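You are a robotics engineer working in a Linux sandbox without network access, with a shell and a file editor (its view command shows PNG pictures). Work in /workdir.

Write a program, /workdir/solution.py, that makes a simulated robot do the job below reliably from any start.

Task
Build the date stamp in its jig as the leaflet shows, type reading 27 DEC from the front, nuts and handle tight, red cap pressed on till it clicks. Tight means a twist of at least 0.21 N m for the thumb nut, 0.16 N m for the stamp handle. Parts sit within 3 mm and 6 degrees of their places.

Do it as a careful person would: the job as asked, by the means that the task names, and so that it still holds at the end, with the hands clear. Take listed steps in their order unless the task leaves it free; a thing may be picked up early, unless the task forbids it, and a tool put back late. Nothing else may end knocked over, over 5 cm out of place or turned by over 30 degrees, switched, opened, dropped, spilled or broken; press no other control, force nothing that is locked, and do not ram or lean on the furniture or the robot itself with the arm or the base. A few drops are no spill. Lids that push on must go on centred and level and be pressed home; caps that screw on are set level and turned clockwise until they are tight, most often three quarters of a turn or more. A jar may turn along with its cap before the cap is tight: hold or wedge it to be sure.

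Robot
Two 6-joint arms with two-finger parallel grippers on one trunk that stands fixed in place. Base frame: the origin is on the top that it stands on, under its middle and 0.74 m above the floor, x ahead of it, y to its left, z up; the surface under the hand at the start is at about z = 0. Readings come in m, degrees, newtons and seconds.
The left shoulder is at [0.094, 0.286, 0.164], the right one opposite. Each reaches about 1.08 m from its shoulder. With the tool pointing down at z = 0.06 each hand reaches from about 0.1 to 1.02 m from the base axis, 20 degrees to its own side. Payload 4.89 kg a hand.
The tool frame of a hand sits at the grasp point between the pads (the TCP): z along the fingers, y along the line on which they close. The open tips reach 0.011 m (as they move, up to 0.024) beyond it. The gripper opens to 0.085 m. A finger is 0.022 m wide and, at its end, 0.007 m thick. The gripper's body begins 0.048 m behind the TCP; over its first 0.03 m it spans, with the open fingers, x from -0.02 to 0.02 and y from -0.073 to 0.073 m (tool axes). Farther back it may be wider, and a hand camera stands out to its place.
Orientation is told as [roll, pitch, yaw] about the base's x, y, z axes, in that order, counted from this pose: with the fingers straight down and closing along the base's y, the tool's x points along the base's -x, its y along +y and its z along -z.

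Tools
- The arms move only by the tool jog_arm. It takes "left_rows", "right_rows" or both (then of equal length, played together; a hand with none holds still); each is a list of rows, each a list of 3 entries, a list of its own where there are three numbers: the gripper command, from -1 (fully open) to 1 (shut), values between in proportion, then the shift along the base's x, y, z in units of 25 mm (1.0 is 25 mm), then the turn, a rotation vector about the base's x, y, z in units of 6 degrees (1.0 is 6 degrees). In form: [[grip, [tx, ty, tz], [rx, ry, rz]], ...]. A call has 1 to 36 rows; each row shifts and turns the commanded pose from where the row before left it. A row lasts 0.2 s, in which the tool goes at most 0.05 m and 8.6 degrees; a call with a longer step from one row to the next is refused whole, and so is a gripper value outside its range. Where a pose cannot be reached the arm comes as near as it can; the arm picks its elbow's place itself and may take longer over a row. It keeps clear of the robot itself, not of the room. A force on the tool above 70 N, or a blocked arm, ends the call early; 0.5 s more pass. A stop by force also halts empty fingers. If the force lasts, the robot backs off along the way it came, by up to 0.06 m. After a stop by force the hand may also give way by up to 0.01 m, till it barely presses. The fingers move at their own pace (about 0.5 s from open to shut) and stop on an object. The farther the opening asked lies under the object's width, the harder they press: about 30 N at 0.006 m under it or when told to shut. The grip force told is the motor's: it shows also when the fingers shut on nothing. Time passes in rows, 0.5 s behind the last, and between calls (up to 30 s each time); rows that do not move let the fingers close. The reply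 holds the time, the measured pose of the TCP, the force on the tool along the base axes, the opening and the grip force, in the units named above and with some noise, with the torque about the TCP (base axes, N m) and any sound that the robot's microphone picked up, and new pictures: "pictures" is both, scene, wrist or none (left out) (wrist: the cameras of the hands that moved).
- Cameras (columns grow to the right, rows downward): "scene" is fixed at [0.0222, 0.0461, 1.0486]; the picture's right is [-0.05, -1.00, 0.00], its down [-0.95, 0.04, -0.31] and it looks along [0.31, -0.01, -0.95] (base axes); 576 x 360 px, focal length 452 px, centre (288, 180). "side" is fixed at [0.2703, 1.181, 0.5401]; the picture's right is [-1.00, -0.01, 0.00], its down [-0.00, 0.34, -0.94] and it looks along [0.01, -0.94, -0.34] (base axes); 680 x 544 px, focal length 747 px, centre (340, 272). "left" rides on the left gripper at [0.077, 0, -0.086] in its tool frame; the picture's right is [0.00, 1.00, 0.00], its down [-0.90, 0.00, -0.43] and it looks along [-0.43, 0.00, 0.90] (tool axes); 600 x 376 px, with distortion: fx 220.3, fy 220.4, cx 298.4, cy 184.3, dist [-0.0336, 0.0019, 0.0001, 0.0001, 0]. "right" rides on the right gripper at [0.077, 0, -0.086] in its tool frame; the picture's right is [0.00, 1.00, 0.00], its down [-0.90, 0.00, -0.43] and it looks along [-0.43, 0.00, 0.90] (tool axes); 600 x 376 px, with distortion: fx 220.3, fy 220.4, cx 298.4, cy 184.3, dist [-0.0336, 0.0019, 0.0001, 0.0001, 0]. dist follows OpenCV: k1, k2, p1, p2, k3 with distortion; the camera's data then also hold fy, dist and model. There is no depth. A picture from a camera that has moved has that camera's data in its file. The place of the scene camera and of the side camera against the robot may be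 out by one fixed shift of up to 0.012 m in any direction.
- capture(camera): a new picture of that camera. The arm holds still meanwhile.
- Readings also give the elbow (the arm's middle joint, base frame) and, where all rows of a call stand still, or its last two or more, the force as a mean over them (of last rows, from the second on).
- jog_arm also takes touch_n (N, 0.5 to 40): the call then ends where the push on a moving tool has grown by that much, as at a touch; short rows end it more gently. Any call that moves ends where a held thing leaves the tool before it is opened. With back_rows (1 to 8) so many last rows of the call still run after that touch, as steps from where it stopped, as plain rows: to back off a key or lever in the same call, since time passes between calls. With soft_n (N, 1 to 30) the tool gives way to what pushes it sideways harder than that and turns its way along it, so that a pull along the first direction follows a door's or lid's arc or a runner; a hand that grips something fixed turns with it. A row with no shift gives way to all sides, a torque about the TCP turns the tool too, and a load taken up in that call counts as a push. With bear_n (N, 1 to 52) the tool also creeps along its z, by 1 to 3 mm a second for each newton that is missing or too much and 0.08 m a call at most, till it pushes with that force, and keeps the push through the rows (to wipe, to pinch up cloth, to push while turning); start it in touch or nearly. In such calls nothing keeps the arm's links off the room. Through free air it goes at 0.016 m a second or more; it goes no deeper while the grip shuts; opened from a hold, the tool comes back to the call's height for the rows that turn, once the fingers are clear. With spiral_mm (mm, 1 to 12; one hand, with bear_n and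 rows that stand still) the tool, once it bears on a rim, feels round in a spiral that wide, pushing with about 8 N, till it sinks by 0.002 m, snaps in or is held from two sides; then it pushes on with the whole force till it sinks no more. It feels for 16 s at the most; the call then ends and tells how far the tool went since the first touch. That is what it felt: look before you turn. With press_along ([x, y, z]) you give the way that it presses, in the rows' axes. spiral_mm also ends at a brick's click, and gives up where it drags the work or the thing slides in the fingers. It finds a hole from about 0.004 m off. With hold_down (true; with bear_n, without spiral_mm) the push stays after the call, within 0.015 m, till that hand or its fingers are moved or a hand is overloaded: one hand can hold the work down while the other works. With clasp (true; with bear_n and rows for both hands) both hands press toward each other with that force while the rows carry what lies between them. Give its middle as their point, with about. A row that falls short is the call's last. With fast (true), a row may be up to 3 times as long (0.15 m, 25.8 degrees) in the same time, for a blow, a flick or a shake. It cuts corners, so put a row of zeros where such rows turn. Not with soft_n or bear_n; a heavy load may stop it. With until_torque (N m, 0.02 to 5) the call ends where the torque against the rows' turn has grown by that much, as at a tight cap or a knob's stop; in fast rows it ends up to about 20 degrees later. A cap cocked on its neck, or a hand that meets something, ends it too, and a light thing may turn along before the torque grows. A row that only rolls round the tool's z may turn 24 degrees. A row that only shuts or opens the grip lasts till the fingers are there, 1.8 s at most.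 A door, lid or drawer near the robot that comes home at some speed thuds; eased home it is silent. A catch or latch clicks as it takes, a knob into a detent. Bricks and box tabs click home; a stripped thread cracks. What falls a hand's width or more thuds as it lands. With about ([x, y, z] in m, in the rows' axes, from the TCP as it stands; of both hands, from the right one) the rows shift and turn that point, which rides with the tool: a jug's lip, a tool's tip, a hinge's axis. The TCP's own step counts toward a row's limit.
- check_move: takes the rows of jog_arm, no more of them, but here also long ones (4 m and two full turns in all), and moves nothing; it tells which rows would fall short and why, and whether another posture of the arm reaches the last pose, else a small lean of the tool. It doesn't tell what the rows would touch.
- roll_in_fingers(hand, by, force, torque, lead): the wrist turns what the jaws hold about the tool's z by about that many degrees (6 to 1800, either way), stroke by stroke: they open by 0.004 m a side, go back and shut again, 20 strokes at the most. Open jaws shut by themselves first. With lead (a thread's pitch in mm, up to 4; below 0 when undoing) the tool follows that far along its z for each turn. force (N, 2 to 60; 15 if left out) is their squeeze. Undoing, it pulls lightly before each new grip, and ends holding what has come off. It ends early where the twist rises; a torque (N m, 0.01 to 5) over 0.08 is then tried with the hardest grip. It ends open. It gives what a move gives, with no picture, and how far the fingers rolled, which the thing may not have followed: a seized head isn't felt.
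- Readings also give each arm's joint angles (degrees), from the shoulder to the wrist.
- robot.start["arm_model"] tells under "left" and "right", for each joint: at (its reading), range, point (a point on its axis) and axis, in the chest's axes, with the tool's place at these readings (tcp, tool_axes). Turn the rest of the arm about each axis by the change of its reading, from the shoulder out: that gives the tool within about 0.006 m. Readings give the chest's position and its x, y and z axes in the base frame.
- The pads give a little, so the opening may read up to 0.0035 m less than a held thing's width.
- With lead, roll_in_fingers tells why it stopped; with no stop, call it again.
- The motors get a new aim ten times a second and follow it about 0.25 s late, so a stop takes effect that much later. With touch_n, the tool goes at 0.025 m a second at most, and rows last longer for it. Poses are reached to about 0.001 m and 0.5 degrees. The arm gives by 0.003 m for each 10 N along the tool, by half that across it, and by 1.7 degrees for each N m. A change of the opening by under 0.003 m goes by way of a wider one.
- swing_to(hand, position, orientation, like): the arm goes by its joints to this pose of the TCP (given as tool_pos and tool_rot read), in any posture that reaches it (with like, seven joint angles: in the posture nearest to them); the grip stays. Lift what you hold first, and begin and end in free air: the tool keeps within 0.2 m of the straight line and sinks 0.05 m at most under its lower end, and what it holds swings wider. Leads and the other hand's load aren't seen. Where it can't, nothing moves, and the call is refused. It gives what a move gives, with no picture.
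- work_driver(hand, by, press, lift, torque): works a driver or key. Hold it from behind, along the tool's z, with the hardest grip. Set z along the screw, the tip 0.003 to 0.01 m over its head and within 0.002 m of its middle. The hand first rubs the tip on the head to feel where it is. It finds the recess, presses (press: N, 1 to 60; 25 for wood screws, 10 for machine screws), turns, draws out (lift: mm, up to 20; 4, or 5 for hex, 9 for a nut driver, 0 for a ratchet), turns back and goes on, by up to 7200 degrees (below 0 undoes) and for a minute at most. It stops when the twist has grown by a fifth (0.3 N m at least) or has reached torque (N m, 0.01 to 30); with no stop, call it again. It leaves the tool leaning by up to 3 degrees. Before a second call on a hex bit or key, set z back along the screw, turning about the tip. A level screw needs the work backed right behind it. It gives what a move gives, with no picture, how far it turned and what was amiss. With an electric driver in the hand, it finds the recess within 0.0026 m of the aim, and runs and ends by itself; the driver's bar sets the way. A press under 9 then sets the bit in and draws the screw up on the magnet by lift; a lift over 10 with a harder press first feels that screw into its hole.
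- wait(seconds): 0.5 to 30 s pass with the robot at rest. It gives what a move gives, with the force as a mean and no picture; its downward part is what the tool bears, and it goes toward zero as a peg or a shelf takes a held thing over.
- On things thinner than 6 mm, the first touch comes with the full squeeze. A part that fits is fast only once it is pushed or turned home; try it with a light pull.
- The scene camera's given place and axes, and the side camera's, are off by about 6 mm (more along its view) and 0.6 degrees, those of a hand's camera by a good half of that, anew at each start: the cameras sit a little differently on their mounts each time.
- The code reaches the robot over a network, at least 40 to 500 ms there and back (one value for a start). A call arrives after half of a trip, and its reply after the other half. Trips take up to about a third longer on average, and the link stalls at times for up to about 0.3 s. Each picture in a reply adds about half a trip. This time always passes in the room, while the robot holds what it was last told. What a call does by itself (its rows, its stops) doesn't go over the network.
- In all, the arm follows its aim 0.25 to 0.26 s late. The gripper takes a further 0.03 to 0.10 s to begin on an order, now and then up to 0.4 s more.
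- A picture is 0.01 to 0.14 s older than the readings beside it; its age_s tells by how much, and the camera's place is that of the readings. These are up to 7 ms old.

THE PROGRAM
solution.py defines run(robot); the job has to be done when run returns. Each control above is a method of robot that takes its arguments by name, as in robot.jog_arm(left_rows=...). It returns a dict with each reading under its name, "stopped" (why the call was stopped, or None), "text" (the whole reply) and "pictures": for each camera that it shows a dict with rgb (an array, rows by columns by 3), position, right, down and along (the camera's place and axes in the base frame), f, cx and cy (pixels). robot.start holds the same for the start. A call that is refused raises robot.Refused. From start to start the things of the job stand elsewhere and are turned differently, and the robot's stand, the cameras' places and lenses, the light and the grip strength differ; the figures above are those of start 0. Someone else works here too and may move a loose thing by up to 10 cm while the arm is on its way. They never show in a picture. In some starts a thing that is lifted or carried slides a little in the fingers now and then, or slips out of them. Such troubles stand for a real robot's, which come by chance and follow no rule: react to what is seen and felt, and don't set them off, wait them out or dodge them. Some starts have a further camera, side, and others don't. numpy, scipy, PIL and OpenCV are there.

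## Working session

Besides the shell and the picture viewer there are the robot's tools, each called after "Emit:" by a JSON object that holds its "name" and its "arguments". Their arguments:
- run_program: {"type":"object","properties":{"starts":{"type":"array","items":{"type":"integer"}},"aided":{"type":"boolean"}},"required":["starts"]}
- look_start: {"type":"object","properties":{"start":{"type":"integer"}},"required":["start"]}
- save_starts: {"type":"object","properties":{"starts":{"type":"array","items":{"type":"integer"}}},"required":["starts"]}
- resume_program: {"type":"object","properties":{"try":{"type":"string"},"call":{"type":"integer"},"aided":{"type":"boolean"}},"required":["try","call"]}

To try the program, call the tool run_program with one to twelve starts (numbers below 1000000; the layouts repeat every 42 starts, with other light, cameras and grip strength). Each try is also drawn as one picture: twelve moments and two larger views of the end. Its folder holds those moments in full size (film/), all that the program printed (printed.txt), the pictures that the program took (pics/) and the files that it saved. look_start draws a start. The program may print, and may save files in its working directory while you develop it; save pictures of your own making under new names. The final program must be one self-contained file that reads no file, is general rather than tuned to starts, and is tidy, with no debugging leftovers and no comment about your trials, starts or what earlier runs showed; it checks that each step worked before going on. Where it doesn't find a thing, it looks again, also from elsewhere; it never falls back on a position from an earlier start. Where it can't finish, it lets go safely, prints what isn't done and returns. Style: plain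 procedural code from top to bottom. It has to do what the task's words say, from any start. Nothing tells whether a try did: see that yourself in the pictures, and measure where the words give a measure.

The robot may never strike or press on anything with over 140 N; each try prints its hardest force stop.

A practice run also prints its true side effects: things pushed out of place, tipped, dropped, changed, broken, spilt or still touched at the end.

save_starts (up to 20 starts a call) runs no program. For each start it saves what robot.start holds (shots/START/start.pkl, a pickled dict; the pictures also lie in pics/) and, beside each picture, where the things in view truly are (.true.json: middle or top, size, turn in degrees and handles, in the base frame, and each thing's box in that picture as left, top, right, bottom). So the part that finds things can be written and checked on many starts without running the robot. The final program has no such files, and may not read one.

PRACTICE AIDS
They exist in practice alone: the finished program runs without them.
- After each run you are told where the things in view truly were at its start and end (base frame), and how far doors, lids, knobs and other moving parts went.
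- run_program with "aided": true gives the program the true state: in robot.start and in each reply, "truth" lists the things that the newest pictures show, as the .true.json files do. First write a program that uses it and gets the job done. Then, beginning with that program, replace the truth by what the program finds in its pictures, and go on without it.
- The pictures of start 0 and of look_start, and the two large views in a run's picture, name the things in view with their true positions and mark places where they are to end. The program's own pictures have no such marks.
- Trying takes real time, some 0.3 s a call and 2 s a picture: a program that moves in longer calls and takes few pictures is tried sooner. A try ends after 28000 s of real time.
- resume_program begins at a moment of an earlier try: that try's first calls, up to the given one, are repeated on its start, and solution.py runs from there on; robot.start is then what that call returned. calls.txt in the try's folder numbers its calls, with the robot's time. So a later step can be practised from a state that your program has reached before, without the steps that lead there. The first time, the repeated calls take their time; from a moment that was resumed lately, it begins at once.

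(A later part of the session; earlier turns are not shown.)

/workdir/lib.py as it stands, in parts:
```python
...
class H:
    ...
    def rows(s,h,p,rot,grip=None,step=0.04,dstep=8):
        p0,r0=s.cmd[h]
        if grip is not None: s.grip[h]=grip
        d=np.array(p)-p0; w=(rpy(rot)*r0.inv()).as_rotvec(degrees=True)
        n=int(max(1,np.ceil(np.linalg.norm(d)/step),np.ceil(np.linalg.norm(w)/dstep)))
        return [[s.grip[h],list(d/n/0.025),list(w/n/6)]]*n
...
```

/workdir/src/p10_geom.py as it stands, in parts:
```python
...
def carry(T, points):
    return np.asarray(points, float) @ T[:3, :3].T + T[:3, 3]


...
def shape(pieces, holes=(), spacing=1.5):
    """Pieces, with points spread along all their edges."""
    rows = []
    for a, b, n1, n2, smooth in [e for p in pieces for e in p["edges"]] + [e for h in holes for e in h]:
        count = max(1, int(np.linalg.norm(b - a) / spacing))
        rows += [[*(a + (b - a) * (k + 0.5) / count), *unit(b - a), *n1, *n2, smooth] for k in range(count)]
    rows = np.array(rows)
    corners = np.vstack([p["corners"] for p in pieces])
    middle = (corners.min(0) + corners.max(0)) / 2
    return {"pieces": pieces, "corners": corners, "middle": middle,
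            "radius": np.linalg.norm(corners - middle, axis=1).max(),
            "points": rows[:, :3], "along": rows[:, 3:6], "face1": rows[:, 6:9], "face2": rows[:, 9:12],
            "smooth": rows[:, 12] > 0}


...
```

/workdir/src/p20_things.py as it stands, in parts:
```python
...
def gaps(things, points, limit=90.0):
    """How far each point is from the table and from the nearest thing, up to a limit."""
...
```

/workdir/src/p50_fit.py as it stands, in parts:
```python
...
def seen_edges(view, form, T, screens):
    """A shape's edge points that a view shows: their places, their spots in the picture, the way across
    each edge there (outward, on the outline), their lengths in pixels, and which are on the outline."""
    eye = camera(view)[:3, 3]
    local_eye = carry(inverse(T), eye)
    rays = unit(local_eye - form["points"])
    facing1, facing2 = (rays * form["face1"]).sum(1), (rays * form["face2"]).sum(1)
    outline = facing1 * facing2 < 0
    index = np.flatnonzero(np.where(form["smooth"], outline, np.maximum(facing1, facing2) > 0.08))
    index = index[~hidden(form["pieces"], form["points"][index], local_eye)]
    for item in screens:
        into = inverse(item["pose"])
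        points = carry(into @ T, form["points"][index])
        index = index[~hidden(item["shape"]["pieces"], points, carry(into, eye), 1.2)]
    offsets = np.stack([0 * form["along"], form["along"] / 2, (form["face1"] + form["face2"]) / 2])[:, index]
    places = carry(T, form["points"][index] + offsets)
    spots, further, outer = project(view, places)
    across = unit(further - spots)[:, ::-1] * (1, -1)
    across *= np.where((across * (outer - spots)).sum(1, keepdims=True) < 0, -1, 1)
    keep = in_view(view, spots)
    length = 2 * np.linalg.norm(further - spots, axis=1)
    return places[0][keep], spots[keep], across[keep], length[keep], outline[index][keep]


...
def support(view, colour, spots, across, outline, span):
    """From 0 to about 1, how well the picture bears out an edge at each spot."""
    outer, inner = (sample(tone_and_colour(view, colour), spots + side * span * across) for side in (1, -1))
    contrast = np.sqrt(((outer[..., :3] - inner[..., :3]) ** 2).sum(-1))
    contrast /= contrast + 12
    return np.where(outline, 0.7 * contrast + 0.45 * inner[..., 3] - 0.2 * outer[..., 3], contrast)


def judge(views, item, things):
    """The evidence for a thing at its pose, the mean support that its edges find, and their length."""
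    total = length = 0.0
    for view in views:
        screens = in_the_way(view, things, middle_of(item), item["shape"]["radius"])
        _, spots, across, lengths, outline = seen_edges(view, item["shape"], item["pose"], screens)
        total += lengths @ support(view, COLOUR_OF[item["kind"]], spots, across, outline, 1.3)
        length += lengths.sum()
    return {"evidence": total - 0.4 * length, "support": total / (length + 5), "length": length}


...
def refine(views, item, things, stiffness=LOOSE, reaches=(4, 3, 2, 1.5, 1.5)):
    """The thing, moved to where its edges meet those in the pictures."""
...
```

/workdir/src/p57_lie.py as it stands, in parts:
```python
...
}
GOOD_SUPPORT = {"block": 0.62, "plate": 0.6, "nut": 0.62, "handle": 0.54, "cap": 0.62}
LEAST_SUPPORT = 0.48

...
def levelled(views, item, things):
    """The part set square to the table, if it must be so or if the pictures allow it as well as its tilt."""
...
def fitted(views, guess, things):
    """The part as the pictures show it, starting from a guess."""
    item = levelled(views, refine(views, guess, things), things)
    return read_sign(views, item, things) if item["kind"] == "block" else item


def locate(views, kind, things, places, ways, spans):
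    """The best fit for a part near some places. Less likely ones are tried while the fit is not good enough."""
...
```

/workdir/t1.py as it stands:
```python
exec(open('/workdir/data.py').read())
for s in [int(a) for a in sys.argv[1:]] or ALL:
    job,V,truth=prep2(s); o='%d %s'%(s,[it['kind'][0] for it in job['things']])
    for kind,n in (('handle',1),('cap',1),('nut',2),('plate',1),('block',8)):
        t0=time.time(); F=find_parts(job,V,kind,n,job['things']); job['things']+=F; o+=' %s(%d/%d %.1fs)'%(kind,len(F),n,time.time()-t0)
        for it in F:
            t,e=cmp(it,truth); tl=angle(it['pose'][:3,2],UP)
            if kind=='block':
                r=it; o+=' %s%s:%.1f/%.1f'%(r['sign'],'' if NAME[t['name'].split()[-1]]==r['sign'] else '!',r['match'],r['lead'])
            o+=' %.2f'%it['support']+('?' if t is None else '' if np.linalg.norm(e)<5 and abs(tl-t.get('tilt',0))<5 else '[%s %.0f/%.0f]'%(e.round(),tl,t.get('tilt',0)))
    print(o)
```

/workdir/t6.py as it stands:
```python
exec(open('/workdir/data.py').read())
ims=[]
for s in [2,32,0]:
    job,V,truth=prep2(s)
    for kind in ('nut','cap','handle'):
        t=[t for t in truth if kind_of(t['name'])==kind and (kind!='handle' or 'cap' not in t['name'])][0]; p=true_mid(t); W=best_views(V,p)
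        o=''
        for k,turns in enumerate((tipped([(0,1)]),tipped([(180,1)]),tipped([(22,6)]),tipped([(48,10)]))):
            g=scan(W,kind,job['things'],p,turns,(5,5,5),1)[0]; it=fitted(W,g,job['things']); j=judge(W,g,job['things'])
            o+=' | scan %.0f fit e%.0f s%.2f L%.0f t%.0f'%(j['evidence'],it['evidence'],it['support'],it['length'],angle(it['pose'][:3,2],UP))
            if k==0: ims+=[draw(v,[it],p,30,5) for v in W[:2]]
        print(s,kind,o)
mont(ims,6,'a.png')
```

View /workdir/v/a.png

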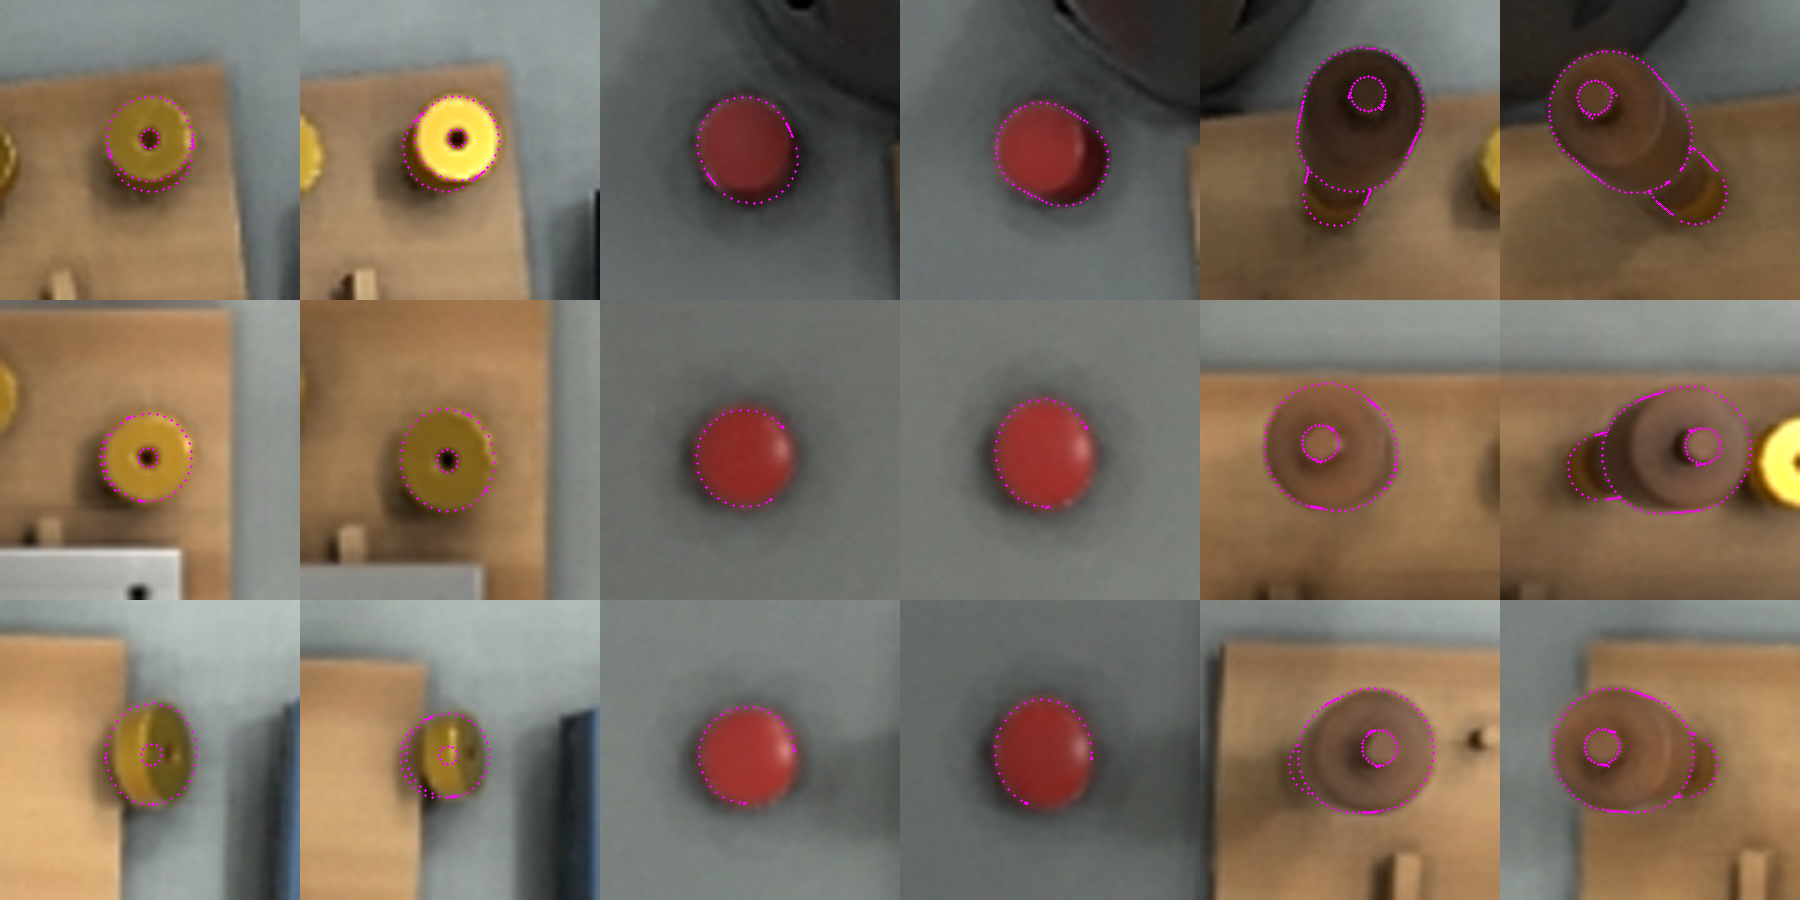

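```bash
cd /workdir/src; python3 - <<'EOF'
def sub(f,a,b):
    s=open(f).read(); assert s.count(a)==1,(f,a,s.count(a)); open(f,'w').write(s.replace(a,b))
sub('p10_geom.py','''*n1, *n2, smooth] for k in range(count)]''','''*n1, *n2, smooth, share] for k in range(count)]''')
sub('p10_geom.py','''        count = max(1, int(np.linalg.norm(b - a) / spacing))
''','''        count = max(1, int(np.linalg.norm(b - a) / spacing))
        share = np.linalg.norm(b - a) / count / spacing
''')
sub('p10_geom.py','''"smooth": rows[:, 12] > 0}''','''"smooth": rows[:, 12] > 0, "share": rows[:, 13]}''')
sub('p50_fit.py','''    outline = facing1 * facing2 < 0
    index = np.flatnonzero(np.where(form["smooth"], outline, np.maximum(facing1, facing2) > 0.08))''','''    outline = np.minimum(facing1, facing2) < 0.08
    index = np.flatnonzero((np.maximum(facing1, facing2) > 0.08) & (outline | ~form["smooth"]))''')
sub('p50_fit.py','''length = 2 * np.linalg.norm(further - spots, axis=1)''','''length = 2 * np.linalg.norm(further - spots, axis=1) * form["share"][index]''')
sub('p50_fit.py','''0.7 * contrast + 0.45 * inner[..., 3] - 0.2 * outer[..., 3], contrast)''','''0.7 * contrast + 0.45 * inner[..., 3] - 0.2 * outer[..., 3], 1.3 * contrast - 0.25)''')
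EOF
cd ..; python3 t6.py; python3 t1.py 0 2 5 32 33 8 27 35 38
```

```text
2 nut  | scan 119 fit e122 s0.79 L302 t0 | scan 130 fit e131 s0.70 L421 t180 | scan 117 fit e122 s0.79 L302 t0 | scan 105 fit e123 s0.79 L303 t0
2 cap  | scan 93 fit e95 s0.84 L204 t0 | scan 96 fit e99 s0.68 L345 t180 | scan 79 fit e94 s0.84 L204 t0 | scan 82 fit e94 s0.84 L203 t0
2 handle  | scan 101 fit e99 s0.57 L552 t0 | scan 32 fit e12 s0.42 L507 t180 | scan 38 fit e99 s0.57 L549 t0 | scan 7 fit e36 s0.46 L538 t34
32 nut  | scan 128 fit e129 s0.84 L283 t0 | scan 131 fit e133 s0.72 L412 t180 | scan 127 fit e129 s0.84 L283 t0 | scan 112 fit e129 s0.84 L283 t0
32 cap  | scan 111 fit e120 s0.93 L217 t0 | scan 100 fit e107 s0.70 L343 t180 | scan 105 fit e119 s0.93 L216 t0 | scan 108 fit e120 s0.93 L217 t0
32 handle  | scan 68 fit e83 s0.57 L464 t0 | scan 11 fit e11 s0.42 L497 t180 | scan 39 fit e43 s0.49 L471 t21 | scan -7 fit e4 s0.40 L512 t46
0 nut  | scan 85 fit e92 s0.72 L277 t28 | scan 100 fit e99 s0.63 L410 t180 | scan 94 fit e94 s0.72 L282 t28 | scan 102 fit e109 s0.73 L320 t56
0 cap  | scan 115 fit e118 s0.93 L215 t0 | scan 104 fit e108 s0.71 L337 t180 | scan 108 fit e118 s0.93 L215 t0 | scan 109 fit e118 s0.93 L215 t0
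0 handle  | scan 53 fit e63 s0.53 L454 t0 | scan 5 fit e5 s0.41 L485 t175 | scan 36 fit e63 s0.53 L453 t0 | scan -22 fit e-9 s0.38 L523 t52
0 ['j', 'b', 'c', 'l', 'f', 's'] handle(1/1 19.5s) 0.53 cap(1/1 0.5s) 0.93 nut(2/2 0.7s) 0.73 0.70[[ 0. -1.  6.] 180/0] plate(1/1 1.9s) 0.74 block(8/8 8.9s) 5:0.9/0.1 0.85 1:0.9/0.1 0.82 C:0.9/0.2 0.81 N:0.9/0.0 0.80 D:0.9/0.2 0.80 E:0.9/0.2 0.79 2:0.9/0.1 0.67 7:0.8/0.1 0.67
2 ['j', 'b', 'c', 'l', 'f', 's'] handle(1/1 0.7s) 0.58 cap(1/1 0.4s) 0.68[[ 1.  0. -1.] 180/0] nut(2/2 0.7s) 0.74 0.70[[-1. -1.  6.] 180/0] plate(1/1 1.9s) 0.79 block(8/8 8.8s) 5:0.9/0.1 0.88 D:0.9/0.2 0.83 N:0.9/0.0 0.79 E:0.9/0.3 0.72 2:0.9/0.1 0.72 1:0.9/0.1 0.71 C:0.9/0.2 0.70 7:0.9/0.1 0.68
5 ['j', 'b', 'c', 'l', 'f', 's'] handle(1/1 0.7s) 0.57 cap(1/1 0.5s) 0.84 nut(2/2 0.8s) 0.81 0.73[[ 1. -0.  5.] 180/0] plate(1/1 2.1s) 0.73 block(8/8 8.8s) 5:0.9/0.1 0.90 N:0.9/0.0 0.86 D:0.9/0.2 0.83 E:0.9/0.3 0.82 1:0.9/0.1 0.77 C:0.9/0.2 0.77 7:0.9/0.1 0.73 2:0.8/0.1 0.68
32 ['j', 'b', 'c', 'l', 'f', 's'] handle(1/1 0.7s) 0.57 cap(1/1 0.4s) 0.93 nut(2/2 0.8s) 0.71[[ 2. -2.  5.] 180/0] 0.68[[ 2. -2.  5.] 180/0] plate(1/1 1.9s) 0.79 block(8/8 11.1s) 1:0.9/0.1 0.88 E:0.9/0.3 0.88 5:0.9/0.1 0.85 C:0.9/0.2 0.84 N:0.8/0.0 0.81 D:0.9/0.2 0.78 2:0.9/0.1 0.71 7:0.9/0.2 0.69
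33 ['j', 'b', 'c', 'l', 'f', 's'] handle(1/1 0.7s) 0.60 cap(1/1 0.4s) 0.73[[ 2.  1. -1.] 180/0] nut(2/2 0.8s) 0.81 0.68[[0. 0. 5.] 180/0] plate(1/1 2.2s) 0.75 block(8/8 13.7s) 1:0.9/0.1 0.87 5:0.9/0.1 0.83 C:0.9/0.1 0.83 E:0.9/0.3 0.82 D:0.9/0.2 0.81 N:0.9/0.0 0.78 7:0.9/0.2 0.77 2:0.9/0.1 0.62
8 ['j', 'b', 'c', 'l', 'f', 's'] handle(1/1 0.6s) 0.64 cap(1/1 0.4s) 0.87 nut(2/2 0.7s) 0.79 0.69[[ 1. -1.  5.] 180/0] plate(1/1 2.3s) 0.85 block(8/8 10.7s) 1:0.9/0.1 0.83 E:0.9/0.3 0.81 N:0.9/0.0 0.78 C:0.9/0.2 0.76 5:0.8/0.1 0.75 2:0.9/0.1 0.73 D:0.7/0.0 0.59[[  4. -11.   9.] 90/0] E!:0.6/0.1 0.56
27 ['j', 'b', 'c', 'l', 'f', 's'] handle(1/1 0.5s) 0.55 cap(1/1 0.3s) 0.83 nut(2/2 0.8s) 0.77 0.72 plate(1/1 1.8s) 0.67 block(8/8 5.2s) 5:0.9/0.1 0.81 N:0.9/0.0 0.80 E:0.9/0.3 0.79 D:0.9/0.2 0.78 1!:0.9/0.1 0.75[[-14.  37.   0.] 0/0] 2:0.9/0.1 0.73 C:0.9/0.2 0.69 7:0.8/0.1 0.65
35 ['j', 'b', 'c', 'l', 'f', 's'] handle(1/1 0.6s) 0.61 cap(1/1 0.4s) 0.86[[-0. -1. -1.] 25/19] nut(2/2 0.6s) 0.78 0.74 plate(1/1 9.7s) 0.59[[-140.  116.   46.] 14/0] block(8/8 10.2s) E:0.9/0.3 0.81 1!:0.9/0.1 0.80[[-1. 38.  0.] 0/0] C:0.9/0.1 0.77 5:0.9/0.1 0.75 7:0.9/0.1 0.71 D:0.9/0.2 0.70 N:0.8/0.0 0.66 E!:0.6/0.0 0.55
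38 ['j', 'b', 'c', 'l', 'f', 's'] handle(1/1 0.4s) 0.59 cap(1/1 0.3s) 0.72 nut(2/2 0.5s) 0.68[[-0.  2.  5.] 180/0] 0.67[[-0.  2.  5.] 180/0] plate(1/1 1.8s) 0.77 block(7/8 8.3s) 5:0.9/0.1 0.78 N:0.9/0.0 0.76 D:0.9/0.2 0.74 7:0.8/0.1 0.69 E:0.8/0.2 0.67 2:0.7/0.0 0.66 C:0.8/0.2 0.64
```

```bash
cd /workdir/src; python3 - <<'EOF'
def sub(f,a,b):
    s=open(f).read(); assert s.count(a)==1,(f,a,s.count(a)); open(f,'w').write(s.replace(a,b))
sub('p50_fit.py','''        total += lengths @ support(''','''        if outline.any():
            lengths = lengths * (outline | (cKDTree(spots[outline]).query(spots)[0] > 2.5))
        total += lengths @ support(''')
sub('p57_lie.py','''    item = levelled(views, refine(views, guess, things), things)
    return read''','''    item = levelled(views, refine(views, guess, things), things)
    aloft = gaps(things, carry(item["pose"], item["shape"]["points"])).min()
    if aloft > 3 or (aloft < -3.5 and item["kind"] in ("nut", "cap")):
        item.update(support=item["support"] - 0.08, evidence=item["evidence"] - 0.08 * item["length"])
    return read''')
sub('p57_lie.py','''    """The part as the pictures show it, starting from a guess."""''','''    """The part as the pictures show it, starting from a guess. A fit that floats or is sunk counts for less."""''')
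sub('p57_lie.py','''"handle": 0.54''','''"handle": 0.52''')
sub('p57_lie.py','''LEAST_SUPPORT = 0.48''','''LEAST_SUPPORT = 0.46''')
EOF
cd ..; python3 t6.py; python3 t1.py 0 2 5 32 33 8 27 35 38
```

```text
2 nut  | scan 101 fit e105 s0.80 L255 t0 | scan 110 fit e84 s0.64 L342 t180 | scan 98 fit e104 s0.80 L252 t0 | scan 88 fit e105 s0.80 L253 t0
2 cap  | scan 93 fit e95 s0.84 L204 t0 | scan 82 fit e83 s0.66 L305 t180 | scan 79 fit e94 s0.84 L204 t0 | scan 82 fit e94 s0.84 L203 t0
2 handle  | scan 99 fit e97 s0.58 L527 t0 | scan 35 fit e13 s0.42 L475 t180 | scan 40 fit e97 s0.58 L524 t0 | scan 7 fit e-3 s0.39 L521 t34
32 nut  | scan 111 fit e111 s0.85 L236 t0 | scan 113 fit e86 s0.64 L342 t180 | scan 105 fit e110 s0.85 L234 t0 | scan 99 fit e110 s0.85 L235 t0
32 cap  | scan 111 fit e120 s0.93 L217 t0 | scan 88 fit e95 s0.69 L315 t180 | scan 105 fit e119 s0.93 L216 t0 | scan 108 fit e120 s0.93 L217 t0
32 handle  | scan 67 fit e79 s0.57 L441 t0 | scan 14 fit e13 s0.42 L458 t180 | scan 44 fit e48 s0.50 L448 t21 | scan -6 fit e-33 s0.33 L488 t46
0 nut  | scan 68 fit e62 s0.64 L246 t28 | scan 94 fit e88 s0.64 L350 t180 | scan 75 fit e64 s0.64 L249 t28 | scan 92 fit e97 s0.74 L276 t56
0 cap  | scan 115 fit e118 s0.93 L215 t0 | scan 91 fit e96 s0.70 L309 t180 | scan 108 fit e118 s0.93 L215 t0 | scan 109 fit e118 s0.93 L215 t0
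0 handle  | scan 54 fit e61 s0.53 L431 t0 | scan 14 fit e-21 s0.35 L449 t175 | scan 39 fit e60 s0.53 L430 t0 | scan -23 fit e-48 s0.30 L504 t52
0 ['j', 'b', 'c', 'l', 'f', 's'] handle(1/1 0.9s) 0.54 cap(1/1 0.5s) 0.93 nut(2/2 0.8s) 0.82 0.74 plate(1/1 2.0s) 0.74 block(8/8 9.3s) 5:0.9/0.1 0.86 1:0.9/0.1 0.82 C:0.9/0.2 0.81 N:0.9/0.0 0.80 D:0.9/0.2 0.80 E:0.9/0.2 0.79 7:0.8/0.1 0.68 2:0.9/0.1 0.66
2 ['j', 'b', 'c', 'l', 'f', 's'] handle(1/1 0.7s) 0.58 cap(1/1 0.5s) 0.84 nut(2/2 0.9s) 0.80 0.75 plate(1/1 2.1s) 0.79 block(8/8 9.4s) 5:0.9/0.1 0.88 D:0.9/0.2 0.83 N:0.9/0.0 0.79 2:0.9/0.1 0.74 E:0.9/0.3 0.73 1:0.9/0.1 0.72 C:0.9/0.2 0.70 7:0.9/0.1 0.69
5 ['j', 'b', 'c', 'l', 'f', 's'] handle(1/1 0.8s) 0.57 cap(1/1 0.5s) 0.84 nut(2/2 0.8s) 0.85 0.81 plate(1/1 2.0s) 0.73 block(8/8 9.0s) 5:0.9/0.1 0.91 N:0.9/0.0 0.86 E:0.9/0.3 0.84 D:0.9/0.2 0.83 1:0.9/0.1 0.79 C:0.9/0.2 0.78 7:0.9/0.1 0.73 2:0.8/0.1 0.69
32 ['j', 'b', 'c', 'l', 'f', 's'] handle(1/1 0.7s) 0.57 cap(1/1 0.5s) 0.93 nut(2/2 0.9s) 0.85 0.80 plate(1/1 2.0s) 0.78 block(8/8 11.6s) 1:0.9/0.1 0.88 E:0.9/0.3 0.88 5:0.9/0.1 0.86 C:0.9/0.2 0.84 N:0.8/0.0 0.82 D:0.9/0.2 0.78 2:0.9/0.1 0.72 7:0.9/0.2 0.69
33 ['j', 'b', 'c', 'l', 'f', 's'] handle(1/1 0.8s) 0.60 cap(1/1 0.5s) 0.91 nut(2/2 0.8s) 0.81 0.79 plate(1/1 2.3s) 0.74 block(8/8 10.2s) 1:0.9/0.1 0.87 E:0.9/0.3 0.83 5:0.9/0.1 0.83 C:0.9/0.1 0.82 D:0.9/0.2 0.81 N:0.9/0.0 0.78 7:0.9/0.2 0.77 2:0.9/0.1 0.64
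8 ['j', 'b', 'c', 'l', 'f', 's'] handle(1/1 0.7s) 0.65 cap(1/1 0.4s) 0.87 nut(2/2 0.7s) 0.82 0.81 plate(1/1 2.4s) 0.87 block(8/8 10.9s) 1:0.9/0.1 0.83 E:0.9/0.3 0.81 N:0.9/0.0 0.78 5:0.8/0.1 0.76 C:0.9/0.2 0.76 2:0.9/0.1 0.72 D:0.7/0.0 0.59[[  4. -11.   9.] 90/0] E!:0.6/0.1 0.57
27 ['j', 'b', 'c', 'l', 'f', 's'] handle(1/1 0.6s) 0.55 cap(1/1 0.3s) 0.83 nut(2/2 0.6s) 0.78 0.72 plate(1/1 1.8s) 0.65 block(8/8 5.2s) 5:0.9/0.1 0.83 N:0.9/0.0 0.81 E:0.9/0.3 0.80 D:0.9/0.2 0.78 1!:0.9/0.1 0.76[[-14.  37.   0.] 0/0] 2:0.9/0.1 0.74 C:0.9/0.2 0.69 7:0.8/0.1 0.67
35 ['j', 'b', 'c', 'l', 'f', 's'] handle(1/1 0.6s) 0.62 cap(1/1 0.4s) 0.86[[-0. -1. -1.] 25/19] nut(2/2 0.7s) 0.79 0.75 plate(1/1 10.1s) 0.59[[-140.  116.   46.] 14/0] block(8/8 11.1s) E:0.9/0.3 0.81 1!:0.9/0.1 0.81[[-1. 38.  0.] 0/0] C:0.9/0.1 0.77 5:0.9/0.1 0.77 7:0.9/0.1 0.71 D:0.9/0.2 0.70 N:0.8/0.0 0.69 E!:0.6/0.0 0.55
38 ['j', 'b', 'c', 'l', 'f', 's'] handle(1/1 0.4s) 0.59 cap(1/1 0.3s) 0.72 nut(2/2 0.5s) 0.76 0.75 plate(1/1 1.8s) 0.77 block(7/8 8.1s) 5:0.9/0.1 0.79 N:0.9/0.0 0.76 D:0.9/0.2 0.74 7:0.8/0.1 0.69 E:0.8/0.2 0.68 2:0.7/0.0 0.65 C:0.8/0.2 0.64
```

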